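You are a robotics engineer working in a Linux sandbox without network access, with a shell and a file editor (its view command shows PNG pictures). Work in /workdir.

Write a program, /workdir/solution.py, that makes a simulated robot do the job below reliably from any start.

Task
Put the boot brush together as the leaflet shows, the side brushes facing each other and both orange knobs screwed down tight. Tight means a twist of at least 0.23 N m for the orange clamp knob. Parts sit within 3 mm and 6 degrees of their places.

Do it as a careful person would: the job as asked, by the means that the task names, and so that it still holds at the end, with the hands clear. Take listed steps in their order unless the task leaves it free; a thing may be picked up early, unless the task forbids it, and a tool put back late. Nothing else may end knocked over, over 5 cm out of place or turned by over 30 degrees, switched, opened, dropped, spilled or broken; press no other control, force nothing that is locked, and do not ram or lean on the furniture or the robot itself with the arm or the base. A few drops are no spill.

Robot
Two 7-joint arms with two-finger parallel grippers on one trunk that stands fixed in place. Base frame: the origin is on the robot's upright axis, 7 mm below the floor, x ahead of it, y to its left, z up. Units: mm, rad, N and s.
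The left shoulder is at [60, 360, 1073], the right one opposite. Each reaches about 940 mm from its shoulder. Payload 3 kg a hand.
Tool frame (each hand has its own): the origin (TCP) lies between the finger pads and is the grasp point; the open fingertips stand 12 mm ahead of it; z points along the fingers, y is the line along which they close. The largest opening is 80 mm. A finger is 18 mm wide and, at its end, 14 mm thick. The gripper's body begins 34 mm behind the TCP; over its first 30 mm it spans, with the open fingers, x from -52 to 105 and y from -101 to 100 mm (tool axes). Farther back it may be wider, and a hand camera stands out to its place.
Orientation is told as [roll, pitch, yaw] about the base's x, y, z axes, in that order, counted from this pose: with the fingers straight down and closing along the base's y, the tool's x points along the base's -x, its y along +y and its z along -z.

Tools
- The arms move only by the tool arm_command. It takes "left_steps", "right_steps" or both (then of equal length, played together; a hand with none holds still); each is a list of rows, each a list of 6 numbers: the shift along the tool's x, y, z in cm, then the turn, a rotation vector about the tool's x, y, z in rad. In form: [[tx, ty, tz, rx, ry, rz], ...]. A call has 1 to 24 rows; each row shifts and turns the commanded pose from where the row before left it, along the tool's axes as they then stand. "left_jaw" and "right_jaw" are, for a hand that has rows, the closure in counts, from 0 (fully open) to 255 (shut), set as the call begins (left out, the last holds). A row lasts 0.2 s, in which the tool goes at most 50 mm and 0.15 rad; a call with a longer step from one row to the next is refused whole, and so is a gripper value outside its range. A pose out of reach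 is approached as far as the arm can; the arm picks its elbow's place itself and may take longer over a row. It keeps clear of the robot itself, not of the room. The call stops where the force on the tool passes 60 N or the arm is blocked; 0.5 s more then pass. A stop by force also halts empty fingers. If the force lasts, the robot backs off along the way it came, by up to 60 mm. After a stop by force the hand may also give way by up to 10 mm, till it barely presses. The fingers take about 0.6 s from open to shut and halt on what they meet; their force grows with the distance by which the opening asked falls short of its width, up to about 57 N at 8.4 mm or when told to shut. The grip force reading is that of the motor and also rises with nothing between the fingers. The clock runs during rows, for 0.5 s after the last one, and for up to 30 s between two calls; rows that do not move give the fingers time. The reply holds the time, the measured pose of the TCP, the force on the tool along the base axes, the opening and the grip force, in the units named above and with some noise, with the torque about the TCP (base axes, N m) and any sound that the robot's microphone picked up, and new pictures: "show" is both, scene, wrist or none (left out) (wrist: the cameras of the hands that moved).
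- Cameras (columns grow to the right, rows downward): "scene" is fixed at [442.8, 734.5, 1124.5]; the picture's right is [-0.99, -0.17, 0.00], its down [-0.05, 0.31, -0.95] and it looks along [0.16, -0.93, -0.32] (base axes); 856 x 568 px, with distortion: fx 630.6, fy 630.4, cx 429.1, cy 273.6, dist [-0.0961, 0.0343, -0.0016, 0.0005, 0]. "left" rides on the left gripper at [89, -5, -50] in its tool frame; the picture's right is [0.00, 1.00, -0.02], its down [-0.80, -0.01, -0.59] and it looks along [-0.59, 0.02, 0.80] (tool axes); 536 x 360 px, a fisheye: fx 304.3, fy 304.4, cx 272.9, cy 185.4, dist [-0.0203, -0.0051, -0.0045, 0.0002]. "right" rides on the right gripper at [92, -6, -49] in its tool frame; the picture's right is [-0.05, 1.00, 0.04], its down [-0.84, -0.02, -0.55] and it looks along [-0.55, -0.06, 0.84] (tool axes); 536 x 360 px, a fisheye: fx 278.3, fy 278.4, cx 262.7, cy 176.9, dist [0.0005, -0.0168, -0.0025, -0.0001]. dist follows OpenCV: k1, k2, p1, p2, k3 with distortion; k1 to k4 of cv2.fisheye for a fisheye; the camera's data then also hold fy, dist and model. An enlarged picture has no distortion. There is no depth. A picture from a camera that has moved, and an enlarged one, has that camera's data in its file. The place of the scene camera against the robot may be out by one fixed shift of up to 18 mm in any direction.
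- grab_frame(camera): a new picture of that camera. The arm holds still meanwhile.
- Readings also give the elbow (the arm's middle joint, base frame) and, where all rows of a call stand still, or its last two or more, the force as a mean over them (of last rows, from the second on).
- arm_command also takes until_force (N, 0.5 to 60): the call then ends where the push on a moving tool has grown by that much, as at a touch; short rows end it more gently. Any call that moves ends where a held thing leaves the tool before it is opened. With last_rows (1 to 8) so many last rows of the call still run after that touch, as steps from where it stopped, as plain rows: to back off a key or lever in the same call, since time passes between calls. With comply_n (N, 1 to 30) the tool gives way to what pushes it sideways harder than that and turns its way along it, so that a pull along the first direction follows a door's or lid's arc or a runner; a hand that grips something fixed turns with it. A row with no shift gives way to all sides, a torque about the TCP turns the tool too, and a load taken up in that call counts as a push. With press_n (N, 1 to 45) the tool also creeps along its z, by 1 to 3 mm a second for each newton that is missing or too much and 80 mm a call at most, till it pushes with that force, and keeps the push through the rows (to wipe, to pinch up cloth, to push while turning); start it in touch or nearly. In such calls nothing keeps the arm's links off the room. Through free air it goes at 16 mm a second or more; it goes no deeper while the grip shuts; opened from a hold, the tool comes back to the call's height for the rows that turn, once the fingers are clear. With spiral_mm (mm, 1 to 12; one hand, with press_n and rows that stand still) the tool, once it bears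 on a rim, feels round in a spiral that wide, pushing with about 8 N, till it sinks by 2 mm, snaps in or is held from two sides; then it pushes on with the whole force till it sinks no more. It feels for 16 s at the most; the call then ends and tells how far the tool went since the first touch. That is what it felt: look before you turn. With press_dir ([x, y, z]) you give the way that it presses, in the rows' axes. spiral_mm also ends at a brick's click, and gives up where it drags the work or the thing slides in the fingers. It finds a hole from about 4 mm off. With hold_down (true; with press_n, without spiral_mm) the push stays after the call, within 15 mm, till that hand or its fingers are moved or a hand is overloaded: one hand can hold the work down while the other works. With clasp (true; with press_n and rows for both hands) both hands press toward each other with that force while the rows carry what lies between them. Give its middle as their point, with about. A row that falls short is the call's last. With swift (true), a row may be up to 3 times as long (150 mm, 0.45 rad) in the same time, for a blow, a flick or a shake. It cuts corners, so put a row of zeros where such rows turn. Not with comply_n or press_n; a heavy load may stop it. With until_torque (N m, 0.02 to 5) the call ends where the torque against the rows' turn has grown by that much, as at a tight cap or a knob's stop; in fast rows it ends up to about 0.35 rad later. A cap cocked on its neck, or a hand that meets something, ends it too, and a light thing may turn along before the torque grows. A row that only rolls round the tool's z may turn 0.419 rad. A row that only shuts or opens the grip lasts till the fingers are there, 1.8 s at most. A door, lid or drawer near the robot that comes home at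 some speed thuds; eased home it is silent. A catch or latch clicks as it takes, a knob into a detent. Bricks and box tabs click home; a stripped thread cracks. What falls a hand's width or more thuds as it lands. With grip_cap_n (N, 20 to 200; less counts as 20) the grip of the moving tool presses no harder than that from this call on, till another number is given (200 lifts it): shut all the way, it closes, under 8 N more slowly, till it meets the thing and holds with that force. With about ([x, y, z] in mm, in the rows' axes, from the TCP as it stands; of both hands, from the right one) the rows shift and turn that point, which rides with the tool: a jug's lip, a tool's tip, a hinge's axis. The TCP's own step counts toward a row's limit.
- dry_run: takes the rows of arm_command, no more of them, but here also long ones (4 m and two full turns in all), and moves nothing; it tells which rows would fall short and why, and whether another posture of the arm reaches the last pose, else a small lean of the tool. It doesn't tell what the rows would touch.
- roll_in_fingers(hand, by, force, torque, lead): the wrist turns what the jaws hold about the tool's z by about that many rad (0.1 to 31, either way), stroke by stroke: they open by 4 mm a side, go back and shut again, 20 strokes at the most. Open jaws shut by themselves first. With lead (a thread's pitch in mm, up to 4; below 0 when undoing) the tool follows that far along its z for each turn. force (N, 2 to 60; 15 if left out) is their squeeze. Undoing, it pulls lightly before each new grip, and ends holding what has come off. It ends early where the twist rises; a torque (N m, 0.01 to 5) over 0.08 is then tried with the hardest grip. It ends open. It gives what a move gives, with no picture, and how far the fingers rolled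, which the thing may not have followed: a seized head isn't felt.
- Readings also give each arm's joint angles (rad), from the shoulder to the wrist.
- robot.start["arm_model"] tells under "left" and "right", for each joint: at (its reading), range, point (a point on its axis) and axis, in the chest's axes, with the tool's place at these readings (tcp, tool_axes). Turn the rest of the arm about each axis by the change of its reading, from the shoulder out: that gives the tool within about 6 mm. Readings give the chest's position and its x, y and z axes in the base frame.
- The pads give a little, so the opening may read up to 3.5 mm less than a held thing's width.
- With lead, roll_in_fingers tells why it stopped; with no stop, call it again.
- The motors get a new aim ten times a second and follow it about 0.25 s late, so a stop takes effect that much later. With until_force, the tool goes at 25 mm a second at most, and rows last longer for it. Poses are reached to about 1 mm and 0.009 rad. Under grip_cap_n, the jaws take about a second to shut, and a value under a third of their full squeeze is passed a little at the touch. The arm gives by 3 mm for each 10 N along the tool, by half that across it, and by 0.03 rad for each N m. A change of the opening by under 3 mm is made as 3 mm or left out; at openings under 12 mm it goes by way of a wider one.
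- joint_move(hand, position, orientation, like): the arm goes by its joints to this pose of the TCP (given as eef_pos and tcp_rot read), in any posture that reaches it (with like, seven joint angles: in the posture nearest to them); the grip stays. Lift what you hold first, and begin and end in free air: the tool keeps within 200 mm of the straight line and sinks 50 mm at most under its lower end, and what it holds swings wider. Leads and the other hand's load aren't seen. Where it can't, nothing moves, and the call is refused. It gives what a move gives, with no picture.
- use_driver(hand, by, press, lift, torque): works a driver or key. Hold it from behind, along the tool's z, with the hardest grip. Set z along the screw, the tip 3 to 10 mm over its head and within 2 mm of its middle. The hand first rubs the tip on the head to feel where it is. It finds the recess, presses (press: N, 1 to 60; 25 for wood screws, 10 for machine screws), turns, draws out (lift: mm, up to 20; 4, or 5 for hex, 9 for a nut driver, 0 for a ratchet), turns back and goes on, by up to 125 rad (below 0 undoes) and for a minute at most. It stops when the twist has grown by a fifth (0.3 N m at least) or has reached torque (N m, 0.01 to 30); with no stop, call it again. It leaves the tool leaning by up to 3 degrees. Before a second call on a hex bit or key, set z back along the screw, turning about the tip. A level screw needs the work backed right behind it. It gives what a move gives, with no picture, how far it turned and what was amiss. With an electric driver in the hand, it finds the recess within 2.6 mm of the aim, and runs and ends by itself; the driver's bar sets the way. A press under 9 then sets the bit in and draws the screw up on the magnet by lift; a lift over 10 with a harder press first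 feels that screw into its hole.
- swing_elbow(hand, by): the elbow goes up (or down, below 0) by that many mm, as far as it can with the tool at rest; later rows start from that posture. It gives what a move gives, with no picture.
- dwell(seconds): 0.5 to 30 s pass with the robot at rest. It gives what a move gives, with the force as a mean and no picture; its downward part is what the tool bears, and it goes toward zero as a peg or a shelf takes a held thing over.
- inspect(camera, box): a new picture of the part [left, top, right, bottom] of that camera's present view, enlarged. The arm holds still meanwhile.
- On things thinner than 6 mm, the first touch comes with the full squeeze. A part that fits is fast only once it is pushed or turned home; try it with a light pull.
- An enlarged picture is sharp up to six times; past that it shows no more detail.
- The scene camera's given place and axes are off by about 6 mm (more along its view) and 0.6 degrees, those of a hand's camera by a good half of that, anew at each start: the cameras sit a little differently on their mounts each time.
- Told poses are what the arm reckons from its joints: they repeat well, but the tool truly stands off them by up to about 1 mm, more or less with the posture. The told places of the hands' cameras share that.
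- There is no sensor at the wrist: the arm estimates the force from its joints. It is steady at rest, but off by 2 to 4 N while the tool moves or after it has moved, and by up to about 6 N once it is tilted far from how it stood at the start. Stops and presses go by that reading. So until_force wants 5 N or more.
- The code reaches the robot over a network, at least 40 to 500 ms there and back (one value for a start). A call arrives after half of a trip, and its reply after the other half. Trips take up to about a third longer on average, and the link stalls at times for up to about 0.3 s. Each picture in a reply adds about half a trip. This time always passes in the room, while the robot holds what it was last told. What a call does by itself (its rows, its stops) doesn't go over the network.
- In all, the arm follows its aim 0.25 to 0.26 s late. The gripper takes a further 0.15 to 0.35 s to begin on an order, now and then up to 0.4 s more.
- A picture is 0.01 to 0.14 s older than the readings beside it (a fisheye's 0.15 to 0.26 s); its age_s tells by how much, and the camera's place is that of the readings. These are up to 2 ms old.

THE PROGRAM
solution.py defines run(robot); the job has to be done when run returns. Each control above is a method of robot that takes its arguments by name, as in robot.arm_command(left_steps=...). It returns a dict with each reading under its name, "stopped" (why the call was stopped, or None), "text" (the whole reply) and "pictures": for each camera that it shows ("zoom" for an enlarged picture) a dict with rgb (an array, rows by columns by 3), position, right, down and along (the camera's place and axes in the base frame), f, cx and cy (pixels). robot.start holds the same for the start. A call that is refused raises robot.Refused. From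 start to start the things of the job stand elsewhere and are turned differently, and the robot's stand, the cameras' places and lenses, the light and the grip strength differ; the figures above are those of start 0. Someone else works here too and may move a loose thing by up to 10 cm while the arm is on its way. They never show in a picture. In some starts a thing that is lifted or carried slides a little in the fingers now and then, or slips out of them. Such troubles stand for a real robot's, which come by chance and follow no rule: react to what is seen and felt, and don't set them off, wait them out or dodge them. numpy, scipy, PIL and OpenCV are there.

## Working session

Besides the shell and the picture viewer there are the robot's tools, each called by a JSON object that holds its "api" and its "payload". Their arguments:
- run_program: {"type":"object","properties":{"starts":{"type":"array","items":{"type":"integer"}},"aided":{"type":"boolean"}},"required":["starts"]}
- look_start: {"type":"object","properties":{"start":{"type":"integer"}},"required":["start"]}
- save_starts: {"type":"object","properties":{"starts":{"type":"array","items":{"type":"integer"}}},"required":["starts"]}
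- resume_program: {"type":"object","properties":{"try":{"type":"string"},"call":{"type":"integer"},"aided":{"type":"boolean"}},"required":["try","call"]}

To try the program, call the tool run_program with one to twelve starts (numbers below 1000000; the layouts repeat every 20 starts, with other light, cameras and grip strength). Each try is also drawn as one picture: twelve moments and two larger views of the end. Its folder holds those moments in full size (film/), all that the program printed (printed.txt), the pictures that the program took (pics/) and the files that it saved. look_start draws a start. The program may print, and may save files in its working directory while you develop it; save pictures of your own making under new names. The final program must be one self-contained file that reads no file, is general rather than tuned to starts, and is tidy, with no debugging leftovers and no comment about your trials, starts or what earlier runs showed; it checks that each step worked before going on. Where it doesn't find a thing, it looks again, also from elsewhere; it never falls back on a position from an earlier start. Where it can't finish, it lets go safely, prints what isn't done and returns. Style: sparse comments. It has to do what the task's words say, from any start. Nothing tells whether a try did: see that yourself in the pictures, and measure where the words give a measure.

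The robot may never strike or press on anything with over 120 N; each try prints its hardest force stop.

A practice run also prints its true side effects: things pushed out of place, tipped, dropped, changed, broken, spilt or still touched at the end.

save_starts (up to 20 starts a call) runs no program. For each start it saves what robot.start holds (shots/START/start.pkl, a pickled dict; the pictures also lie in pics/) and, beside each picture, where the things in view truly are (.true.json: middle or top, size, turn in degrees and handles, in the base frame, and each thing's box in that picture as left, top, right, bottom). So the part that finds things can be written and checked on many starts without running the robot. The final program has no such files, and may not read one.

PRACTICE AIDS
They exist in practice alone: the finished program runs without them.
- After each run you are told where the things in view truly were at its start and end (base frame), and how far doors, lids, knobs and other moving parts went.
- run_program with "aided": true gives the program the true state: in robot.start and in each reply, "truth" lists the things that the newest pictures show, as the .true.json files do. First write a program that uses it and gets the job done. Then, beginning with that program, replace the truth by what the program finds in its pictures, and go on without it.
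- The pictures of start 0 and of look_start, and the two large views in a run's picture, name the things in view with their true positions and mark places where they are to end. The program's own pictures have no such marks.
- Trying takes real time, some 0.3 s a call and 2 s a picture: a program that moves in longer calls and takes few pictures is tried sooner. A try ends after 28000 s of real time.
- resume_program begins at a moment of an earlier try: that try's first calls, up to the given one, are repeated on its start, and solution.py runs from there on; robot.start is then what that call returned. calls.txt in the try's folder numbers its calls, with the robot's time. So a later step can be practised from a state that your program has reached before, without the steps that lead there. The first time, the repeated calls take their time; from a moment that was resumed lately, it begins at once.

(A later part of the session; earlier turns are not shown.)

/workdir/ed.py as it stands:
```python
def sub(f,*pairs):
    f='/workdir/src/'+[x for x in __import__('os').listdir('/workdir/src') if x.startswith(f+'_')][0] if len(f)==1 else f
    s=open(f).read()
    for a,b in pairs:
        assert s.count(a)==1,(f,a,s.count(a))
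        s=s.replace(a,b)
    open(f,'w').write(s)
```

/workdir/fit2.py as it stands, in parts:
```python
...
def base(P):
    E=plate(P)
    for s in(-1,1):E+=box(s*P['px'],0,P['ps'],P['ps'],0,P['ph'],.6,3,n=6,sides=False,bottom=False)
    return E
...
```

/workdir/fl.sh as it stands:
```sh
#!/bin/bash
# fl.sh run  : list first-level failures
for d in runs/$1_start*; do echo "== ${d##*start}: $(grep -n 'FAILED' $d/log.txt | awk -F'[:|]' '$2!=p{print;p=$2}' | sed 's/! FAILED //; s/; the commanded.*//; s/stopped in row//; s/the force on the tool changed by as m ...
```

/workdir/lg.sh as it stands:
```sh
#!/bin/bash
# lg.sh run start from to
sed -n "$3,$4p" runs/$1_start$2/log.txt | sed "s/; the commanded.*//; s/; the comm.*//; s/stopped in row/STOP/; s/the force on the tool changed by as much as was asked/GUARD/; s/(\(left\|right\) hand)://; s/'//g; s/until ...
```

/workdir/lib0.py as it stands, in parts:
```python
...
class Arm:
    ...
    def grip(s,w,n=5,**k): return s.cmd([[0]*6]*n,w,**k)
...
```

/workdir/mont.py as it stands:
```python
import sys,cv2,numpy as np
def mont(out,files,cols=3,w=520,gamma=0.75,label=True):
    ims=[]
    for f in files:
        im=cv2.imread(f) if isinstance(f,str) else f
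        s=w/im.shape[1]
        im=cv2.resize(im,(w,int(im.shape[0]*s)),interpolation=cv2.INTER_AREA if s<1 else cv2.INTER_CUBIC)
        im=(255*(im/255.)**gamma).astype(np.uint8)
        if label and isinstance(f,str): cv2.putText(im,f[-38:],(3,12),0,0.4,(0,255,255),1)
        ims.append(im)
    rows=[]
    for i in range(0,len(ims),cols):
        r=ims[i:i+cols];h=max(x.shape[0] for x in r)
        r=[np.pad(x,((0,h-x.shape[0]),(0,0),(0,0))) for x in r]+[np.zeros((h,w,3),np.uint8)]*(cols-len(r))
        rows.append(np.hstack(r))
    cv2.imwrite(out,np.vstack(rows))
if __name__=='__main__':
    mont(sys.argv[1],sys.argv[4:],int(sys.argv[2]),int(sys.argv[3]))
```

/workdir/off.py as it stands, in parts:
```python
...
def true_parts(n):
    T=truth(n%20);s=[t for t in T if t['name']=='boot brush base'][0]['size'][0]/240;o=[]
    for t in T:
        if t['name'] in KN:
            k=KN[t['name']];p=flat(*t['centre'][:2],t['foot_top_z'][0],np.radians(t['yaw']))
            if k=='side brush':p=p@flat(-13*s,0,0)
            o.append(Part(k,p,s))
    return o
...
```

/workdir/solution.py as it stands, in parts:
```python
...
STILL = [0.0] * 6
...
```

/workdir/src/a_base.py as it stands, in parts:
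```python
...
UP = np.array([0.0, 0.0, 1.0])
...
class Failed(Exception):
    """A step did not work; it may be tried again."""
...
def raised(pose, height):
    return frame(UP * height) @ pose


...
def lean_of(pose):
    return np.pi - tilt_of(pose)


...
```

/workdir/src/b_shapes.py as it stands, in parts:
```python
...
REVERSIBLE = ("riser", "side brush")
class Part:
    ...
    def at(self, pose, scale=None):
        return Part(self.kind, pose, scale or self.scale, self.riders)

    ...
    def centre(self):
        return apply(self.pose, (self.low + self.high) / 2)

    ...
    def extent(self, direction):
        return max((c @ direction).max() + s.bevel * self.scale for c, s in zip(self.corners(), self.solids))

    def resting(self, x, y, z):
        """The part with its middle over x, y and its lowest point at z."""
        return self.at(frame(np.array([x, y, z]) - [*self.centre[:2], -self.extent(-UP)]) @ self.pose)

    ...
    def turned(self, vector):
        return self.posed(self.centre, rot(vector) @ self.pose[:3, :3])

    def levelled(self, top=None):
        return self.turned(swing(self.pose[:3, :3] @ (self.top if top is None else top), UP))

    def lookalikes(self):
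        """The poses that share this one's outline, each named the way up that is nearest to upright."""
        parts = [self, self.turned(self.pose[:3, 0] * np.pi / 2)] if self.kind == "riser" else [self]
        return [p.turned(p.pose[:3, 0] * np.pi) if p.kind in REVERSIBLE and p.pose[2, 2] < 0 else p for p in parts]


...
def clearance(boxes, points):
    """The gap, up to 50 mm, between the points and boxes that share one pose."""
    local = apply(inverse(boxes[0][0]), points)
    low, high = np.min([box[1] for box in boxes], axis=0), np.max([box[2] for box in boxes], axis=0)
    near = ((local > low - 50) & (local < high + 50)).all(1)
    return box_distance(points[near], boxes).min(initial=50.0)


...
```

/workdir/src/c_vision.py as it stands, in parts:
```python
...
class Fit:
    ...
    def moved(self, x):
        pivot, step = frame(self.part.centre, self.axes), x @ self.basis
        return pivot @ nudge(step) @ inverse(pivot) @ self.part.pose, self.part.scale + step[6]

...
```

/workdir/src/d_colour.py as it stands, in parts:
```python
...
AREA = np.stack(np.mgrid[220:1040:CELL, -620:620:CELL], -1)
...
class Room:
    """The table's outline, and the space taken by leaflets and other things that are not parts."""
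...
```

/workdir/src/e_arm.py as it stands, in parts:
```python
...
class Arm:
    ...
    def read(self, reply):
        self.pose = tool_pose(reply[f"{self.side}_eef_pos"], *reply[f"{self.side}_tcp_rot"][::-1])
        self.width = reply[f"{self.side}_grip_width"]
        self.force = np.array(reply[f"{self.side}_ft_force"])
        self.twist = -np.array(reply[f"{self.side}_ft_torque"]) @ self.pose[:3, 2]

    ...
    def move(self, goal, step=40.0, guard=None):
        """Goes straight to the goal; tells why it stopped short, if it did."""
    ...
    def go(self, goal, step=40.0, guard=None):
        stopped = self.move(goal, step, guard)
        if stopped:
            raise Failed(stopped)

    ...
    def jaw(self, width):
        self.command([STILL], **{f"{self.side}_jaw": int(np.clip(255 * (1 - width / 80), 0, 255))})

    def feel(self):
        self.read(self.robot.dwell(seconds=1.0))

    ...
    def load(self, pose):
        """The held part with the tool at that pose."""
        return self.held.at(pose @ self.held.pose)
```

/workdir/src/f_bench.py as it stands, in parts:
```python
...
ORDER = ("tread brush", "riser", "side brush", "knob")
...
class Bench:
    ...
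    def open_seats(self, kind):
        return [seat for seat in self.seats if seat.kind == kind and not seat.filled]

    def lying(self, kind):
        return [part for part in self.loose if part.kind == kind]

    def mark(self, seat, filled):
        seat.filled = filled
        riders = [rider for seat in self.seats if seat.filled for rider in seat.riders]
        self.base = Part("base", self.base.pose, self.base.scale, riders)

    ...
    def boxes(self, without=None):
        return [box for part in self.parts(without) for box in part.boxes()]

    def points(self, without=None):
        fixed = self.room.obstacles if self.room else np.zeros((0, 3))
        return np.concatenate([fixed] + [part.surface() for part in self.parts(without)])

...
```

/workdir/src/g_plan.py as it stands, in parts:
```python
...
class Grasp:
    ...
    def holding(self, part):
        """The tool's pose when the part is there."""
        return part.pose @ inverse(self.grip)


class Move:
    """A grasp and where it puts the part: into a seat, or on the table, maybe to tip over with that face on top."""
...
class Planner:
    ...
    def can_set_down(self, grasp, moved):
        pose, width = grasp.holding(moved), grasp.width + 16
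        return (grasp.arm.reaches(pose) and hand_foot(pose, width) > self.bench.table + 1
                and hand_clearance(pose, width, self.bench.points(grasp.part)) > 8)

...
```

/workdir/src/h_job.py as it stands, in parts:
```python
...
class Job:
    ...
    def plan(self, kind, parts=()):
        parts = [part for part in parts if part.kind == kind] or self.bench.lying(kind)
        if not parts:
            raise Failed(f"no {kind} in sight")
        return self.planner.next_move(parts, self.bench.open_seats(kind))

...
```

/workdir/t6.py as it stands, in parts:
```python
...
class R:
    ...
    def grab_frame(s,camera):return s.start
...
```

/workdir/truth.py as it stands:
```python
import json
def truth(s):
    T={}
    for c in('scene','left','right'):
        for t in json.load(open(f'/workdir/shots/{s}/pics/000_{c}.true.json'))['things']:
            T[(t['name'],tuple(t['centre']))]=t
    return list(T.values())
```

{"api": "run_program", "payload": {"starts": [15,100,112], "aided": true}}

```text
start 15: the program ran to its end; ended at 325 s after 159 calls; force stops 0; side effects: none; picture: runs/027_start15/film.png
truly, at the start (base frame, mm): boot brush base middle [768.0, -138.0, 791.0], turned 100.0 degrees; flat tread brush middle [570.0, 12.0, 762.0], turned -87.0 degrees; black riser middle [861.0, 49.0, 764.0], turned 0.0 degrees; dark side brush middle [721.0, 60.0, 758.0], turned -147.0 degrees; flat tread brush middle [565.0, -190.0, 762.0], turned 2.0 degrees; black riser middle [487.0, -309.0, 764.0], turned -96.0 degrees; dark side brush middle [761.0, -355.0, 758.0], turned 150.0 degrees; orange clamp knob middle [623.0, 131.0, 751.0], turned 147.0 degrees; orange clamp knob middle [502.0, -386.0, 751.0], turned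 -163.0 degrees; silver stud middle [588.0, 205.0, 765.0], turned -129.0 degrees; red heel stud middle [616.0, 239.0, 767.0], turned -129.0 degrees; silver stud middle [645.0, 274.0, 765.0], turned -129.0 degrees; long stud block middle [630.0, 257.0, 751.0], turned -129.0 degrees
truly, at the end (base frame, mm): boot brush base middle [767.0, -138.0, 791.0], turned 100.0 degrees; flat tread brush middle [800.0, -132.0, 774.0], turned -80.0 degrees; black riser middle [618.0, 1.0, 757.0], turned -80.0 degrees; dark side brush middle [721.0, 60.0, 758.0], turned -147.0 degrees; flat tread brush middle [735.0, -143.0, 774.0], turned 100.0 degrees; black riser middle [751.0, -45.0, 775.0], turned -79.0 degrees; dark side brush middle [761.0, -355.0, 758.0], turned 150.0 degrees; orange clamp knob middle [623.0, 131.0, 751.0], turned 147.0 degrees; orange clamp knob middle [502.0, -386.0, 751.0], turned -163.0 degrees; silver stud middle [588.0, 205.0, 765.0], turned -129.0 degrees; red heel stud middle [616.0, 239.0, 767.0], turned -129.0 degrees; long stud block middle [630.0, 257.0, 751.0], turned -129.0 degrees; silver stud middle [645.0, 274.0, 765.0], turned -129.0 degrees; silver stud middle [673.0, 309.0, 765.0], turned -129.0 degrees; boot brush leaflet middle [1006.0, -155.0, 866.0], turned -99.0 degrees
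2 a part slipped out of the fingers; func core with signature (n?,k),(k,m?)->(n?,m?) requires 1)

start 100: the program ran to its end; ended at 790 s after 394 calls; force stops 0; side effects: none; picture: runs/027_start100/film.png
truly, at the start (base frame, mm): boot brush base middle [710.0, 14.0, 794.0], turned -10.0 degrees; flat tread brush middle [418.0, -134.0, 766.0], turned 88.0 degrees; black riser middle [612.0, -140.0, 768.0], turned -179.0 degrees; dark side brush middle [492.0, 99.0, 762.0], turned 97.0 degrees; flat tread brush middle [483.0, -203.0, 766.0], turned 76.0 degrees; black riser middle [747.0, -145.0, 768.0], turned -32.0 degrees; dark side brush middle [692.0, -247.0, 762.0], turned -1.0 degrees; orange clamp knob middle [497.0, 247.0, 755.0], turned -51.0 degrees; orange clamp knob middle [481.0, -33.0, 755.0], turned -58.0 degrees; silver stud middle [587.0, 364.0, 769.0], turned -84.0 degrees; red heel stud middle [582.0, 409.0, 772.0], turned -84.0 degrees; long stud block middle [580.0, 431.0, 756.0], turned -84.0 degrees; silver stud middle [578.0, 453.0, 769.0], turned -84.0 degrees
truly, at the end (base frame, mm): boot brush base middle [679.0, -1.0, 794.0], turned -9.0 degrees; flat tread brush middle [683.0, 30.0, 778.0], turned -9.0 degrees; black riser middle [768.0, -15.0, 779.0], turned 171.0 degrees; dark side brush middle [756.0, -13.0, 815.0], turned 170.0 degrees; flat tread brush middle [675.0, -31.0, 778.0], turned 171.0 degrees; black riser middle [590.0, 14.0, 779.0], turned -9.0 degrees; dark side brush middle [602.0, 12.0, 815.0], turned -9.0 degrees; orange clamp knob middle [590.0, 14.0, 838.0], turned -35.0 degrees; orange clamp knob middle [768.0, -15.0, 838.0], turned 55.0 degrees; red heel stud middle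 [582.0, 409.0, 772.0], turned -84.0 degrees; silver stud middle [578.0, 453.0, 769.0], turned -84.0 degrees; silver stud middle [587.0, 364.0, 769.0], turned -84.0 degrees; silver stud middle [573.0, 498.0, 769.0], turned -84.0 degrees; long stud block middle [580.0, 431.0, 756.0], turned -84.0 degrees
truly, parts that move: light switch rocker turns from -7 (shut) to 7 (open) degrees: 7 at the start, 7 to 7 on the way, 7 at the end
0

start 112: the program ran to its end; ended at 456 s after 248 calls; force stops 0; side effects: riser on the floor; picture: runs/027_start112/film.png
truly, at the start (base frame, mm): boot brush base middle [672.0, 97.0, 788.0], turned -68.0 degrees; flat tread brush middle [635.0, 387.0, 761.0], turned -46.0 degrees; black riser middle [812.0, 139.0, 762.0], turned -2.0 degrees; dark side brush middle [492.0, 337.0, 757.0], turned 178.0 degrees; flat tread brush middle [640.0, -98.0, 761.0], turned -57.0 degrees; black riser middle [789.0, -186.0, 762.0], turned -135.0 degrees; dark side brush middle [484.0, -127.0, 757.0], turned -140.0 degrees; orange clamp knob middle [666.0, 259.0, 750.0], turned -45.0 degrees; orange clamp knob middle [748.0, -90.0, 750.0], turned 95.0 degrees; silver stud middle [555.0, 494.0, 764.0], turned -70.0 degrees; red heel stud middle [539.0, 537.0, 767.0], turned -70.0 degrees; long stud block middle [532.0, 558.0, 751.0], turned -70.0 degrees; silver stud middle [524.0, 579.0, 764.0], turned -70.0 degrees; silver stud middle [509.0, 621.0, 764.0], turned -70.0 degrees
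truly, at the end (base frame, mm): boot brush base middle [672.0, 97.0, 788.0], turned -68.0 degrees; flat tread brush middle [701.0, 108.0, 772.0], turned 112.0 degrees; black riser middle [639.0, 178.0, 773.0], turned -67.0 degrees; dark side brush middle [492.0, 337.0, 757.0], turned 178.0 degrees; flat tread brush middle [644.0, 84.0, 772.0], turned -68.0 degrees; black riser middle [-33.0, -487.0, 22.0], turned -109.0 degrees; dark side brush middle [484.0, -127.0, 757.0], turned -140.0 degrees; orange clamp knob middle [666.0, 259.0, 750.0], turned -45.0 degrees; orange clamp knob middle [748.0, -90.0, 750.0], turned 95.0 degrees; silver stud middle [555.0, 494.0, 764.0], turned -70.0 degrees; red heel stud middle [539.0, 537.0, 767.0], turned -70.0 degrees; silver stud middle [524.0, 579.0, 764.0], turned -70.0 degrees; long stud block middle [532.0, 558.0, 751.0], turned -70.0 degrees; silver stud middle [509.0, 621.0, 764.0], turned -70.0 degrees
8 a part slipped out of the fingers; no riser in sight; Not fitted: riser, side brush, side brush, knob, knob
```

```bash
cd /workdir && ./fl.sh 027 | cut -c1-300; for s in 15 112; do n=$(grep -n "FAILED" runs/027_start$s/log.txt | head -1 | cut -d: -f1); ./lg.sh 027 $s $((n-9)) $n 210; echo; done; tail -12 runs/027_start15/log.txt | cut -c1-160
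```

```text
== 100: 
== 112: 221:115|221 line_up a part slipped out of the fingers;302:158|298 approach no riser in sight;345:182|344 approach no riser in sight;379:200|371 approach no riser in sight;411:216|398 approach no riser in sight;443:232|427 approach no riser in sight;475:248|456 approach no riser in sight;
== 15: 258:131|273 line_up a part slipped out of the fingers;
126|265 < next_move right cost 0.5 open 49 at [639. 47. 778.] lean [0. 0 0.] -> seat [782.8 -229.8 753.6] y99.8 t0.0
126|265 > take 
127|266 cmd r 1 {right_jaw: 100} [640.0 47.7 823.5] [-0.004 0.002 -0.779] F [0.0 0.5 0.9] Tz -0.04 w 48.7 
128|267 cmd r 2 {force: 12} [639.2 46.4 823.6] [-0.004 0.002 -0.779] F [0.9 0.3 1.1] Tz -0.05 w 48.7 
129|270 cmd r 3 {force: 10} [639.2 46.3 777.7] [0.002 -0.004 -0.778] F [0.5 -0.2 0.5] Tz -0.07 w 48.7 
130|271 cmd r 1 {right_jaw: 255} [639.2 46.3 777.8] [0.002 -0.004 -0.778] F [0.7 -0.3 0.6] Tz -0.05 w 29.4 
130|271 > fit 
130|271 > line_up right riser riser[782.8 -229.8 753.6] y99.8 t0.0
131|273 cmd r 8 [639.3 46.1 850.4] [-0.002 0.0 -0.779] F [0.1 0.6 0.2] Tz -0.17 w 19.5 STOP 5 the held thing left the tool
131|273 ! FAILED line_up a part slipped out of the fingers

110|213 < next_move right cost -1.8 open 60 at [789. -187. 776.] lean [0. 0 0.] -> seat [706.2 14.9 753. ] y112.5 t0.0
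110|213 > take 
111|214 cmd r 1 {right_jaw: 63} [789.1 -186.1 821.2] [0.0 -0.002 0.787] F [1.6 -0.4 0.5] Tz 0.17 w 60.0 
112|215 cmd r 2 {force: 12} [788.3 -187.0 821.4] [0.0 -0.002 0.787] F [-0.3 -0.2 0.4] Tz 0.09 w 60.0 
113|218 cmd r 3 {force: 10} [788.3 -186.9 776.2] [0.0 -0.002 0.797] F [-0.3 0.3 2.6] Tz 0.34 w 60.0 
114|219 cmd r 1 {right_jaw: 255} [788.3 -187.0 776.3] [0.0 -0.002 0.796] F [-0.3 0.3 2.4] Tz 0.33 w 41.0 
114|219 > fit 
114|219 > line_up right riser riser[706.2 14.9 753. ] y112.5 t0.0
115|221 cmd r 8 [788.8 -186.6 872.9] [-0.001 -0.005 0.798] F [1.0 0.5 0.9] Tz 0.01 w 31.0 STOP 6 the held thing left the tool
115|221 ! FAILED line_up a part slipped out of the fingers

             ~^^^^^^^^^^^^^^^
  File "solution.py", line 1315, in next_move
    move = move or self.turn_over(part, ways)
                   ~~~~~~~~~~~~~~^^^^^^^^^^^^
  File "solution.py", line 1300, in turn_over
    if self.can_set_down(grasp, raised(moved, drop)):
                                ~~~~~~^^^^^^^^^^^^^
  File "solution.py", line 60, in raised
    return frame(UP * height) @ pose
           ~~~~~~~~~~~~~~~~~~~^~~~~~
ValueError: matmul: Input operand 1 does not have enough dimensions (has 0, gufunc core with signature (n?,k),(k,m?)->(n?,m?) requires 1)
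```

```bash
cd /workdir && ls runs/027_start112/film runs/027_start112 | head -30; sed -n 113,120p runs/027_start112/calls.txt | cut -c1-260; grep -l "left the tool" runs/*/log.txt | while read f; do n=$(grep -n "left the tool" $f | head -1 | cut -d: -f1); echo $f; sed -n "$((n-3)),${n}p" $f | grep -v "> fit" | sed 's/F \[.*Tz//; s/; the comm.*//' | cut -c1-170; done
```

```text
runs/027_start112:
calls.txt
film
film.png
fits.pkl
log.txt
pics
printed.txt
solution.py

runs/027_start112/film:
00_0s.png
01_24s.png
02_44s.png
03_71s.png
04_93s.png
05_119s.png
06_145s.png
07_189s.png
08_225s.png
09_291s.png
10_353s.png
11_456s.png
113 217.5 s arm_command
114 219.2 s arm_command
115 220.8 s arm_command
116 222.5 s dwell
117 223.5 s arm_command
118 225.1 s arm_command
119 226.1 s arm_command
120 228.5 s arm_command
runs/017_start3/log.txt
71|175 > line_up right tread brush tread brush[579.2 -73.7 754.8] y88.6 t0.0
72|177    cmd r 8  [496.0, -216.4, 903.4] [-0.002, 0.002, 1.543]  -0.1 w 41.4  
73|180    cmd r 7  [578.4, -73.1, 903.3] [0.003, -0.003, 1.545]  -0.15 w 41.4  
74|183    cmd r 4 {'until_force': 12} [579.8, -74.1, 839.4] [0.003, -0.003, 1.543]  -0.14 w 31.5 stopped in row 2 (right hand): the held thing left the tool
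runs/018_start3/log.txt
101|240    cmd l 1 {'left_jaw': 255} [562.3, 85.7, 780.2] [0.003, -0.002, -1.18]  -0.03 w 42.2  
101|240 > line_up left riser riser[ 609.  -164.8  756.2] y88.6 t0.0
102|242    cmd l 8  [562.3, 86.3, 866.2] [0.003, -0.003, -1.178]  0.02 w 32.3 stopped in row 5 (left hand): the held thing left the tool
runs/022_start15/log.txt
193|407    cmd r 1 {'right_jaw': 255} [762.3, -354.4, 762.5] [0.002, 0.002, 1.044]  0.03 w 55.2  
193|407 > line_up right side brush side brush[754.  -42.4 797.6] y-81.1 t0.0
194|408    cmd r 8  [761.7, -354.9, 837.3] [-0.002, 0.0, 1.044]  -0.08 w 0.6 stopped in row 5 (right hand): the held thing left the tool
runs/027_start112/log.txt
114|219    cmd r 1 {'right_jaw': 255} [788.3, -187.0, 776.3] [0.0, -0.002, 0.796]  0.33 w 41.0  
114|219 > line_up right riser riser[706.2  14.9 753. ] y112.5 t0.0
115|221    cmd r 8  [788.8, -186.6, 872.9] [-0.001, -0.005, 0.798]  0.01 w 31.0 stopped in row 6 (right hand): the held thing left the tool
runs/027_start15/log.txt
130|271    cmd r 1 {'right_jaw': 255} [639.2, 46.3, 777.8] [0.002, -0.004, -0.778]  -0.05 w 29.4  
130|271 > line_up right riser riser[ 782.8 -229.8  753.6] y99.8 t0.0
131|273    cmd r 8  [639.3, 46.1, 850.4] [-0.002, 0.0, -0.779]  -0.17 w 19.5 stopped in row 5 (right hand): the held thing left the tool
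```

View /workdir/runs/027_start112/film.png

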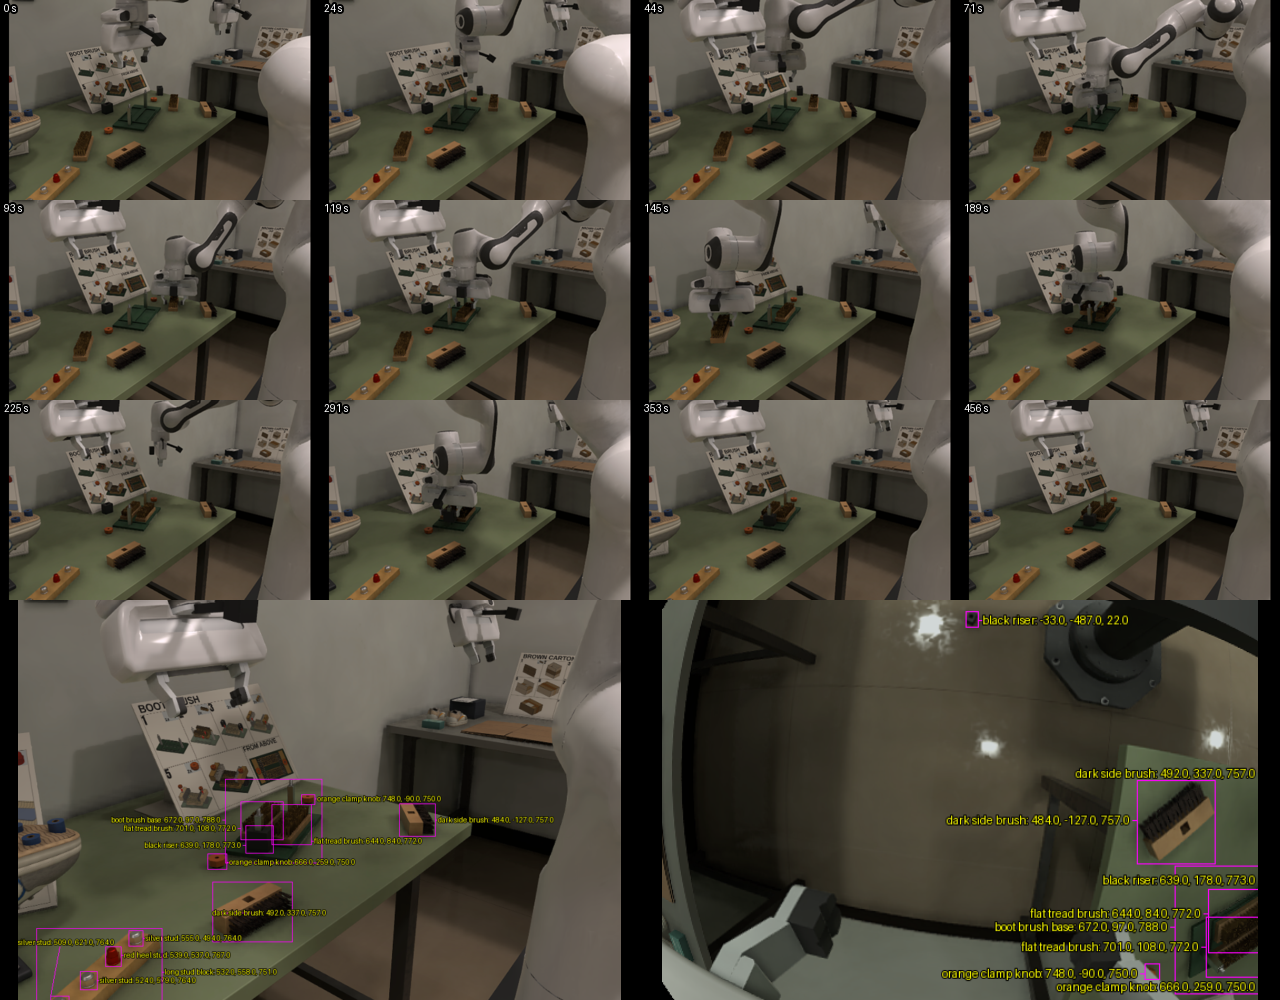

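```bash
cd /workdir && cat > e12.py <<'E'

def run(robot):
    def p(r):
        print(r['time_s'], r['right_eef_pos'], r['right_grip_width'], r['right_finger_force'], (r['stopped'] or '')[:90], [(t['centre'], t.get('tilt')) for t in r.get('truth', []) if 'riser' in t['name']], [l for l in r['text'].split('\n') if 'sound' in l or 'thud' in l])
    p(robot.arm_command(right_steps=[STILL], right_jaw=JAW, **CAP))
    p(robot.arm_command(right_steps=[[0, 0, -1.75, 0, 0, 0]] * 7 + [STILL], show='scene'))
    for i in range(4):
        p(robot.grab_frame(camera='scene'))
E
(cat src/[a-e]_*.py; echo "JAW, CAP = 255, {}"; cat e12.py) > solution.py
```

```text
(no output)
```

{"api": "resume_program", "payload": {"try": "027_start112", "call": 113, "aided": true}}

```text
start 112: the program crashed; ended at 221 s after 3 calls; force stops 0; side effects: none; picture: runs/028_start112/film.png
truly, at the start (base frame, mm): boot brush base middle [672.0, 97.0, 788.0], turned -68.0 degrees; flat tread brush middle [635.0, 387.0, 761.0], turned -46.0 degrees; black riser middle [812.0, 139.0, 762.0], turned -2.0 degrees; dark side brush middle [492.0, 337.0, 757.0], turned 178.0 degrees; flat tread brush middle [640.0, -98.0, 761.0], turned -57.0 degrees; black riser middle [789.0, -186.0, 762.0], turned -135.0 degrees; dark side brush middle [484.0, -127.0, 757.0], turned -140.0 degrees; orange clamp knob middle [666.0, 259.0, 750.0], turned -45.0 degrees; orange clamp knob middle [748.0, -90.0, 750.0], turned 95.0 degrees; silver stud middle [555.0, 494.0, 764.0], turned -70.0 degrees; red heel stud middle [539.0, 537.0, 767.0], turned -70.0 degrees; long stud block middle [532.0, 558.0, 751.0], turned -70.0 degrees; silver stud middle [524.0, 579.0, 764.0], turned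 -70.0 degrees; silver stud middle [509.0, 621.0, 764.0], turned -70.0 degrees
truly, at the end (base frame, mm): boot brush base middle [672.0, 97.0, 788.0], turned -68.0 degrees; flat tread brush middle [701.0, 108.0, 772.0], turned 112.0 degrees; black riser middle [812.0, 139.0, 762.0], turned -2.0 degrees; dark side brush middle [492.0, 337.0, 757.0], turned 178.0 degrees; flat tread brush middle [644.0, 84.0, 772.0], turned -68.0 degrees; black riser middle [808.0, -169.0, 756.0], turned 149.0 degrees; dark side brush middle [484.0, -127.0, 757.0], turned -140.0 degrees; orange clamp knob middle [666.0, 259.0, 750.0], turned -45.0 degrees; orange clamp knob middle [748.0, -90.0, 750.0], turned 95.0 degrees; boot brush leaflet middle [943.0, 2.0, 866.0], turned -87.0 degrees; silver stud middle [555.0, 494.0, 764.0], turned -70.0 degrees; red heel stud middle [539.0, 537.0, 767.0], turned -70.0 degrees; silver stud middle [524.0, 579.0, 764.0], turned -70.0 degrees; long stud block middle [532.0, 558.0, 751.0], turned -70.0 degrees; silver stud middle [509.0, 621.0, 764.0], turned -70.0 degrees
219.2 [788.2, -187.0, 776.1] 41.0 52.7  [([812.0, 139.0, 762.0], 0), ([789.0, -186.0, 762.0], 0)] []
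221.0 [788.6, -186.6, 869.7] 0.0 12.5 stopped in row 6 (right hand): the held thing left the tool; the commanded pose is now the [([812.0, 139.0, 762.0], 0), ([808.0, -169.0, 756.0], 90)] []
Traceback (most recent call last):
  File "solution.py", line 879, in run
    p(robot.grab_frame(camera='scene'))
    ~^^^^^^^^^^^^^^^^^^^^^^^^^^^^^^^^^^
  File "solution.py", line 875, in p
    print(r['time_s'], r['right_eef_pos'], r['right_grip_width'], r['right_finger_force'], (r['stopped'] or '')[:90], [(t['centre'], t.get('tilt')) for t in r.get('truth', []) if 'riser' in t['name']], [l for l in r['text'].split('\n') if 'sound' in l or 'thud' in l])
          ~^^^^^^^^^^
KeyError: 'time_s'
```

```bash
cd /workdir && sed -i 's/    for i in range(4):/    for i in range(1):/; s/p(robot.grab_frame(camera=.scene.))/p(robot.arm_command(right_steps=[STILL], show="scene"))/' e12.py; (cat src/[a-e]_*.py; echo "JAW, CAP = 255, dict(grip_cap_n=20)"; cat e12.py) > solution.py
```

```text
(no output)
```

{"api": "resume_program", "payload": {"try": "027_start112", "call": 113, "aided": true}}

```text
start 112: the program ran to its end; ended at 223 s after 3 calls; force stops 0; side effects: riser is still touched; picture: runs/029_start112/film.png
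truly, at the start (base frame, mm): boot brush base middle [672.0, 97.0, 788.0], turned -68.0 degrees; flat tread brush middle [635.0, 387.0, 761.0], turned -46.0 degrees; black riser middle [812.0, 139.0, 762.0], turned -2.0 degrees; dark side brush middle [492.0, 337.0, 757.0], turned 178.0 degrees; flat tread brush middle [640.0, -98.0, 761.0], turned -57.0 degrees; black riser middle [789.0, -186.0, 762.0], turned -135.0 degrees; dark side brush middle [484.0, -127.0, 757.0], turned -140.0 degrees; orange clamp knob middle [666.0, 259.0, 750.0], turned -45.0 degrees; orange clamp knob middle [748.0, -90.0, 750.0], turned 95.0 degrees; silver stud middle [555.0, 494.0, 764.0], turned -70.0 degrees; red heel stud middle [539.0, 537.0, 767.0], turned -70.0 degrees; long stud block middle [532.0, 558.0, 751.0], turned -70.0 degrees; silver stud middle [524.0, 579.0, 764.0], turned -70.0 degrees; silver stud middle [509.0, 621.0, 764.0], turned -70.0 degrees
truly, at the end (base frame, mm): boot brush base middle [672.0, 97.0, 788.0], turned -68.0 degrees; flat tread brush middle [701.0, 108.0, 772.0], turned 112.0 degrees; black riser middle [812.0, 139.0, 762.0], turned -2.0 degrees; dark side brush middle [492.0, 337.0, 757.0], turned 178.0 degrees; flat tread brush middle [644.0, 84.0, 772.0], turned -68.0 degrees; black riser middle [790.0, -186.0, 884.0], turned -135.0 degrees; dark side brush middle [484.0, -127.0, 757.0], turned -140.0 degrees; orange clamp knob middle [666.0, 259.0, 750.0], turned -45.0 degrees; orange clamp knob middle [748.0, -90.0, 750.0], turned 95.0 degrees; boot brush leaflet middle [943.0, 2.0, 866.0], turned -87.0 degrees; silver stud middle [555.0, 494.0, 764.0], turned -70.0 degrees; red heel stud middle [539.0, 537.0, 767.0], turned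 -70.0 degrees; silver stud middle [524.0, 579.0, 764.0], turned -70.0 degrees; long stud block middle [532.0, 558.0, 751.0], turned -70.0 degrees; silver stud middle [509.0, 621.0, 764.0], turned -70.0 degrees
219.9 [788.2, -187.0, 776.1] 41.0 15.6  [([812.0, 139.0, 762.0], 0), ([789.0, -186.0, 762.0], 0)] []
222.1 [789.1, -187.0, 898.7] 41.0 15.7  [([812.0, 139.0, 762.0], 0), ([790.0, -186.0, 884.0], 0)] []
223.0 [789.1, -187.0, 898.6] 41.0 16.2  [([812.0, 139.0, 762.0], 0), ([790.0, -186.0, 884.0], 0)] []
```

```bash
cd /workdir && (cat src/[a-e]_*.py; echo "JAW, CAP = 132, {}"; cat e12.py) > solution.py
```

```text
(no output)
```

{"api": "resume_program", "payload": {"try": "027_start112", "call": 113, "aided": true}}

```text
start 112: the program ran to its end; ended at 222 s after 3 calls; force stops 0; side effects: riser is still touched; picture: runs/030_start112/film.png
truly, at the start (base frame, mm): boot brush base middle [672.0, 97.0, 788.0], turned -68.0 degrees; flat tread brush middle [635.0, 387.0, 761.0], turned -46.0 degrees; black riser middle [812.0, 139.0, 762.0], turned -2.0 degrees; dark side brush middle [492.0, 337.0, 757.0], turned 178.0 degrees; flat tread brush middle [640.0, -98.0, 761.0], turned -57.0 degrees; black riser middle [789.0, -186.0, 762.0], turned -135.0 degrees; dark side brush middle [484.0, -127.0, 757.0], turned -140.0 degrees; orange clamp knob middle [666.0, 259.0, 750.0], turned -45.0 degrees; orange clamp knob middle [748.0, -90.0, 750.0], turned 95.0 degrees; silver stud middle [555.0, 494.0, 764.0], turned -70.0 degrees; red heel stud middle [539.0, 537.0, 767.0], turned -70.0 degrees; long stud block middle [532.0, 558.0, 751.0], turned -70.0 degrees; silver stud middle [524.0, 579.0, 764.0], turned -70.0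 degrees; silver stud middle [509.0, 621.0, 764.0], turned -70.0 degrees
truly, at the end (base frame, mm): boot brush base middle [672.0, 97.0, 788.0], turned -68.0 degrees; flat tread brush middle [701.0, 108.0, 772.0], turned 112.0 degrees; black riser middle [812.0, 139.0, 762.0], turned -2.0 degrees; dark side brush middle [492.0, 337.0, 757.0], turned 178.0 degrees; flat tread brush middle [644.0, 84.0, 772.0], turned -68.0 degrees; black riser middle [790.0, -186.0, 885.0], turned -135.0 degrees; dark side brush middle [484.0, -127.0, 757.0], turned -140.0 degrees; orange clamp knob middle [666.0, 259.0, 750.0], turned -45.0 degrees; orange clamp knob middle [748.0, -90.0, 750.0], turned 95.0 degrees; boot brush leaflet middle [943.0, 2.0, 866.0], turned -87.0 degrees; silver stud middle [555.0, 494.0, 764.0], turned -70.0 degrees; red heel stud middle [539.0, 537.0, 767.0], turned -70.0 degrees; silver stud middle [524.0, 579.0, 764.0], turned -70.0 degrees; long stud block middle [532.0, 558.0, 751.0], turned -70.0 degrees; silver stud middle [509.0, 621.0, 764.0], turned -70.0 degrees
218.7 [788.2, -187.0, 776.1] 41.0 20.9  [([812.0, 139.0, 762.0], 0), ([789.0, -186.0, 762.0], 0)] []
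220.9 [788.8, -186.8, 899.0] 41.0 20.9  [([812.0, 139.0, 762.0], 0), ([790.0, -186.0, 885.0], 0)] []
221.8 [788.8, -186.8, 898.9] 41.0 21.4  [([812.0, 139.0, 762.0], 0), ([790.0, -186.0, 885.0], 0)] []
```

```bash
cd /workdir && sed -i 's/right_steps=\[STILL\], right_jaw/right_steps=[STILL] * N, right_jaw/' e12.py; (cat src/[a-e]_*.py; echo "JAW, CAP, N = 255, {}, 9"; cat e12.py) > solution.py
```

```text
(no output)
```

{"api": "resume_program", "payload": {"try": "027_start112", "call": 113, "aided": true}}

```text
start 112: the program ran to its end; ended at 224 s after 3 calls; force stops 0; side effects: riser is still touched; picture: runs/031_start112/film.png
truly, at the start (base frame, mm): boot brush base middle [672.0, 97.0, 788.0], turned -68.0 degrees; flat tread brush middle [635.0, 387.0, 761.0], turned -46.0 degrees; black riser middle [812.0, 139.0, 762.0], turned -2.0 degrees; dark side brush middle [492.0, 337.0, 757.0], turned 178.0 degrees; flat tread brush middle [640.0, -98.0, 761.0], turned -57.0 degrees; black riser middle [789.0, -186.0, 762.0], turned -135.0 degrees; dark side brush middle [484.0, -127.0, 757.0], turned -140.0 degrees; orange clamp knob middle [666.0, 259.0, 750.0], turned -45.0 degrees; orange clamp knob middle [748.0, -90.0, 750.0], turned 95.0 degrees; silver stud middle [555.0, 494.0, 764.0], turned -70.0 degrees; red heel stud middle [539.0, 537.0, 767.0], turned -70.0 degrees; long stud block middle [532.0, 558.0, 751.0], turned -70.0 degrees; silver stud middle [524.0, 579.0, 764.0], turned -70.0 degrees; silver stud middle [509.0, 621.0, 764.0], turned -70.0 degrees
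truly, at the end (base frame, mm): boot brush base middle [672.0, 97.0, 788.0], turned -68.0 degrees; flat tread brush middle [701.0, 108.0, 772.0], turned 112.0 degrees; black riser middle [812.0, 139.0, 762.0], turned -2.0 degrees; dark side brush middle [492.0, 337.0, 757.0], turned 178.0 degrees; flat tread brush middle [644.0, 84.0, 772.0], turned -68.0 degrees; black riser middle [790.0, -186.0, 885.0], turned -135.0 degrees; dark side brush middle [484.0, -127.0, 757.0], turned -140.0 degrees; orange clamp knob middle [666.0, 259.0, 750.0], turned -45.0 degrees; orange clamp knob middle [748.0, -90.0, 750.0], turned 95.0 degrees; boot brush leaflet middle [943.0, 2.0, 866.0], turned -87.0 degrees; silver stud middle [555.0, 494.0, 764.0], turned -70.0 degrees; red heel stud middle [539.0, 537.0, 767.0], turned -70.0 degrees; silver stud middle [524.0, 579.0, 764.0], turned -70.0 degrees; long stud block middle [532.0, 558.0, 751.0], turned -70.0 degrees; silver stud middle [509.0, 621.0, 764.0], turned -70.0 degrees
220.3 [788.2, -187.0, 776.1] 41.0 52.6  [([812.0, 139.0, 762.0], 0), ([789.0, -186.0, 762.0], 0)] []
222.5 [788.8, -186.8, 899.1] 41.0 52.7  [([812.0, 139.0, 762.0], 0), ([790.0, -186.0, 885.0], 0)] []
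223.4 [788.8, -186.8, 898.9] 41.0 53.1  [([812.0, 139.0, 762.0], 0), ([790.0, -186.0, 885.0], 0)] []
```

```bash
cd /workdir && (cat src/[a-e]_*.py; echo "JAW, CAP, N = 132, {}, 4"; cat e12.py) > solution.py
```

```text
(no output)
```

{"api": "resume_program", "payload": {"try": "027_start112", "call": 113, "aided": true}}

```text
start 112: the program ran to its end; ended at 223 s after 3 calls; force stops 0; side effects: riser is still touched; picture: runs/032_start112/film.png
truly, at the start (base frame, mm): boot brush base middle [672.0, 97.0, 788.0], turned -68.0 degrees; flat tread brush middle [635.0, 387.0, 761.0], turned -46.0 degrees; black riser middle [812.0, 139.0, 762.0], turned -2.0 degrees; dark side brush middle [492.0, 337.0, 757.0], turned 178.0 degrees; flat tread brush middle [640.0, -98.0, 761.0], turned -57.0 degrees; black riser middle [789.0, -186.0, 762.0], turned -135.0 degrees; dark side brush middle [484.0, -127.0, 757.0], turned -140.0 degrees; orange clamp knob middle [666.0, 259.0, 750.0], turned -45.0 degrees; orange clamp knob middle [748.0, -90.0, 750.0], turned 95.0 degrees; silver stud middle [555.0, 494.0, 764.0], turned -70.0 degrees; red heel stud middle [539.0, 537.0, 767.0], turned -70.0 degrees; long stud block middle [532.0, 558.0, 751.0], turned -70.0 degrees; silver stud middle [524.0, 579.0, 764.0], turned -70.0 degrees; silver stud middle [509.0, 621.0, 764.0], turned -70.0 degrees
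truly, at the end (base frame, mm): boot brush base middle [672.0, 97.0, 788.0], turned -68.0 degrees; flat tread brush middle [701.0, 108.0, 772.0], turned 112.0 degrees; black riser middle [812.0, 139.0, 762.0], turned -2.0 degrees; dark side brush middle [492.0, 337.0, 757.0], turned 178.0 degrees; flat tread brush middle [644.0, 84.0, 772.0], turned -68.0 degrees; black riser middle [790.0, -186.0, 885.0], turned -135.0 degrees; dark side brush middle [484.0, -127.0, 757.0], turned -140.0 degrees; orange clamp knob middle [666.0, 259.0, 750.0], turned -45.0 degrees; orange clamp knob middle [748.0, -90.0, 750.0], turned 95.0 degrees; boot brush leaflet middle [943.0, 2.0, 866.0], turned -87.0 degrees; silver stud middle [555.0, 494.0, 764.0], turned -70.0 degrees; red heel stud middle [539.0, 537.0, 767.0], turned -70.0 degrees; silver stud middle [524.0, 579.0, 764.0], turned -70.0 degrees; long stud block middle [532.0, 558.0, 751.0], turned -70.0 degrees; silver stud middle [509.0, 621.0, 764.0], turned -70.0 degrees
219.3 [788.2, -187.0, 776.1] 41.0 20.8  [([812.0, 139.0, 762.0], 0), ([789.0, -186.0, 762.0], 0)] []
221.5 [788.8, -186.8, 899.1] 41.0 20.9  [([812.0, 139.0, 762.0], 0), ([790.0, -186.0, 885.0], 0)] []
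222.5 [788.8, -186.8, 898.9] 41.0 21.4  [([812.0, 139.0, 762.0], 0), ([790.0, -186.0, 885.0], 0)] []
```

```bash
cd /workdir && python3 - <<'E'
from ed import sub
sub('g',('''                if self.can_set_down(grasp, raised(moved, drop)):
                    return Move(grasp, raised(moved, drop), face=face)
''','''                moved = moved.at(raised(moved.pose, drop))
                if self.can_set_down(grasp, moved):
                    return Move(grasp, moved, face=face)
'''))
sub('e',("        self.held = None\n","        self.held, self.held_width = None, 0.0\n"),
('''            if "left the tool" in reply["stopped"]:
                raise Failed("a part slipped out of the fingers")
''',''),
('''            if stopped:
                return stopped
''','''            if self.held and self.width < self.held_width - 2:
                raise Failed(f"the {self.held.kind} slipped out of the fingers")
            if stopped:
                return stopped
'''),
('''    def feel(self):
        self.read(self.robot.dwell(seconds=1.0))
''','''    def grip(self):
        """Shuts hard to line the part up, then slackens, since a hard grip may shoot a slipping part away."""
        self.jaw(0)
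        self.held_width = self.width
        self.jaw(self.width - 3)
'''))
sub('h',('''        arm.jaw(0)
        if not 0.78''','''        arm.grip()
        if not 0.78'''),
("                arm.feel()\n","                arm.grip()\n"),
('''        if arm.width < 8:
            raise Failed(f"the {part.kind} slipped out")
''',''),
('''            hover = arm.aim[2, 3]
''','''            hover = arm.aim[2, 3]
            if seat.kind in BRUSHES:
                arm.jaw(0)
'''),
('''    def run(self):
        stiff''','''    def run(self):
        self.arm.jaw(0)
        stiff'''),
('''        arm.held = None
        arm.go(grasp.holding(move.target), guard=25)''','''        arm.held = None
        arm.jaw(0)
        arm.go(grasp.holding(move.target), guard=25)'''))
sub('b',('REVERSIBLE = ("riser", "side brush")\n','BRUSHES, REVERSIBLE = ("tread brush", "side brush"), ("riser", "side brush")\n'))
E
cat t6.py
```

```text
from off import *
import pickle
class R:
    Refused=Exception
    def __init__(s,n):s.start=pickle.load(open(f'shots/{n}/start.pkl','rb'))
    def grab_frame(s,camera):return s.start
import sys
for n in map(int,sys.argv[1:]) if sys.argv[1:] else range(20):
    t=time.time();j=Job(R(n));b=j.bench;P=true_parts(n);b.base=[p for p in P if p.kind=='base'][0];b.loose=[p for p in P if p.kind!='base'];b.table=b.base.pose[2,3]
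    d=glob.glob(f'runs/00[89]_start{n}')
    if d:
        _,arms,V=load_run(sorted(d)[-1]);V=V[:6]
        for v in V:classify(v,grid((400,-300,b.table),(760,300,b.table),15),())
        b.room=Room(V,b.table,P)
    else:
        b.room=Room.__new__(Room);b.room.obstacles=np.zeros((0,3));b.room.top=(AREA[...,0]>400)&(abs(AREA[...,1])<300)
    o=[]
    for i in range(20):
        if not j.undone():break
        k=j.undone()[0]
        try:
            if k!=ORDER[0] and j.planner.post_reach(b.base)<4:
                m=j.planner.base_move().target;o.append('BASE%s'%(m.pose-b.base.pose)[:2,3]);b.base=m;continue
            m=j.plan(k);g,seat,tg=m.grasp,m.seat,m.target
        except (Failed,IndexError) as e:o.append('FAIL %s'%e);break
        b.loose.remove(g.part);l=norm(lean_and_yaw(g.pose)[0])
        o.append('%s%s%.0f%s%s'%(g.part.kind[0],g.arm.side[0].upper(),g.cost,'/%.2f'%l if l>.01 else '','' if seat else '*'))
        if seat:b.mark(seat,True)
        else:b.loose.append(tg)
    print(n,*o,'%.0fs'%(time.time()-t))
```

```bash
cd /workdir && cat > t20.py <<'E'
from off import *
import pickle,sys
from multiprocessing import Pool
class R:
    Refused=Exception
    def __init__(s,n):s.start=pickle.load(open(f'shots/{n}/start.pkl','rb'))
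    def grab_frame(s,camera):return s.start
def case(a):
    n,kind,face,seed=a;rg=np.random.default_rng(seed)
    t=time.time();j=Job(R(n));b=j.bench;P=true_parts(n);b.base=[p for p in P if p.kind=='base'][0];b.loose=[p for p in P if p.kind!='base'];b.table=b.base.pose[2,3]
    b.room=Room.__new__(Room);b.room.obstacles=np.zeros((0,3));b.room.top=(AREA[...,0]>400)&(abs(AREA[...,1])<300)&(AREA[...,0]<800)
    for k in ORDER[:ORDER.index(kind)]:
        for s in b.open_seats(k):b.mark(s,True)
        b.loose=[p for p in b.loose if p.kind!=k]
    b.mark(b.open_seats(kind)[0],True);p=b.lying(kind)[seed%2];b.loose=[q for q in b.loose if q.kind!=kind]
    while 1:
        q=p.levelled(np.array(face,float)+1e-9*np.array([1,2,3])).turned(UP*rg.uniform(0,6.3)).resting(*(p.centre[:2]+rg.uniform(-25,25,2)),b.table)
        if clearance(q.boxes(),b.points())>1:break
    b.loose.append(q);o=[]
    for i in range(6):
        if not b.open_seats(kind):break
        try:m=j.plan(kind);g,seat,tg=m.grasp,m.seat,m.target
        except Failed as e:o.append('FAIL %s %s'%(e,np.round(q.centre)));break
        b.loose.remove(g.part)
        o.append('%s%s%.0f/%.2f'%(g.part.kind[0],g.arm.side[0].upper(),g.cost,lean_of(g.pose)))
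        if seat:b.mark(seat,True)
        elif m.face is None:b.loose.append(tg);o[-1]+='*'
        else:
            o[-1]+='T(lean %.2f short %.2f drop %.0f)'%(lean_of(g.holding(tg)),np.arccos(min(1,tg.pose[2,:3]@m.face)),-tg.extent(-UP)-b.table)
            b.loose.append(tg.levelled(m.face).resting(*tg.centre[:2],b.table).lookalikes()[0])
    return '%d %s %s %s %.0fs'%(n,kind[:5],face,' '.join(o),time.time()-t)
C=[(n,k,f,n) for k,fs in (('tread brush',[(1,0,0),(0,1,0),(0,0,-1)]),('riser',[(1,0,0),(0,1,0)]),('side brush',[(1,0,0),(-1,0,0),(0,1,0)]),('knob',[(0.92388,0.382683,0),(0,0,-1)])) for f in fs for n in map(int,sys.argv[1:])]
with Pool(4) as p:
    for r in p.imap(case,C):print(r)
E
nproc; OMP_NUM_THREADS=1 OPENBLAS_NUM_THREADS=1 python3 t20.py 3 12
```

```text
2
3 tread (1, 0, 0) FAIL no way to take the tread brush [ 456. -290.  812.] 15s
12 tread (1, 0, 0) tL14/0.85T(lean 0.72 short 0.00 drop 0) tL3/0.00 3s
3 tread (0, 1, 0) FAIL no way to take the tread brush [ 456. -290.  766.] 16s
12 tread (0, 1, 0) tL9/0.15T(lean 0.64 short 0.78 drop 2) tL3/0.00 3s
3 tread (0, 0, -1) tR12/0.70T(lean 0.87 short 0.00 drop 0) tR10/0.50T(lean 0.89 short 0.18 drop 0) tL4/0.00 10s
12 tread (0, 0, -1) tL15/0.70T(lean 0.87 short 0.00 drop 0) tL15/0.85T(lean 0.60 short 0.12 drop 0) tL3/0.00 4s
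3 riser (1, 0, 0) rR14/0.50T(lean 0.89 short 0.18 drop 0) rR2/0.00 1s
12 riser (1, 0, 0) rL22/0.52T(lean 0.90 short 0.18 drop 0) rL5/0.00 1s
3 riser (0, 1, 0) rR10/0.50T(lean 0.65 short 0.42 drop 1) rR2/0.00 1s
12 riser (0, 1, 0) rL15/0.25T(lean 0.84 short 0.48 drop 0) rL5/0.00 1s
3 side  (1, 0, 0) sR9/0.15T(lean 0.70 short 0.72 drop 2) sL13/0.00 3s
12 side  (1, 0, 0) sL8/0.15T(lean 0.70 short 0.72 drop 3) sL3/0.00 2s
3 side  (-1, 0, 0) sR9/0.15T(lean 0.70 short 0.72 drop 3) sL13/0.00 3s
12 side  (-1, 0, 0) sL8/0.15T(lean 0.64 short 0.78 drop 0) sL2/0.00 2s
3 side  (0, 1, 0) sR12/0.70T(lean 0.87 short 0.00 drop 2) sL12/0.00 2s
12 side  (0, 1, 0) sL11/0.70T(lean 0.87 short 0.00 drop 2) sL3/0.00 1s
3 knob (0.92388, 0.382683, 0) kR10/0.50T(lean 0.89 short 0.18 drop 6) kR1/0.00 1s
12 knob (0.92388, 0.382683, 0) kL22/0.29T(lean 0.87 short 0.96 drop 1) kL1/0.00 1s
3 knob (0, 0, -1) kR9/0.50T(lean 0.89 short 0.18 drop 0) kR11/0.15T(lean 0.52 short 0.90 drop 10) kR2/0.00 1s
12 knob (0, 0, -1) kL16/0.50T(lean 0.89 short 0.18 drop 0) kL11/0.50T(lean 0.89 short 0.18 drop 6) kL2/0.00 1s
```

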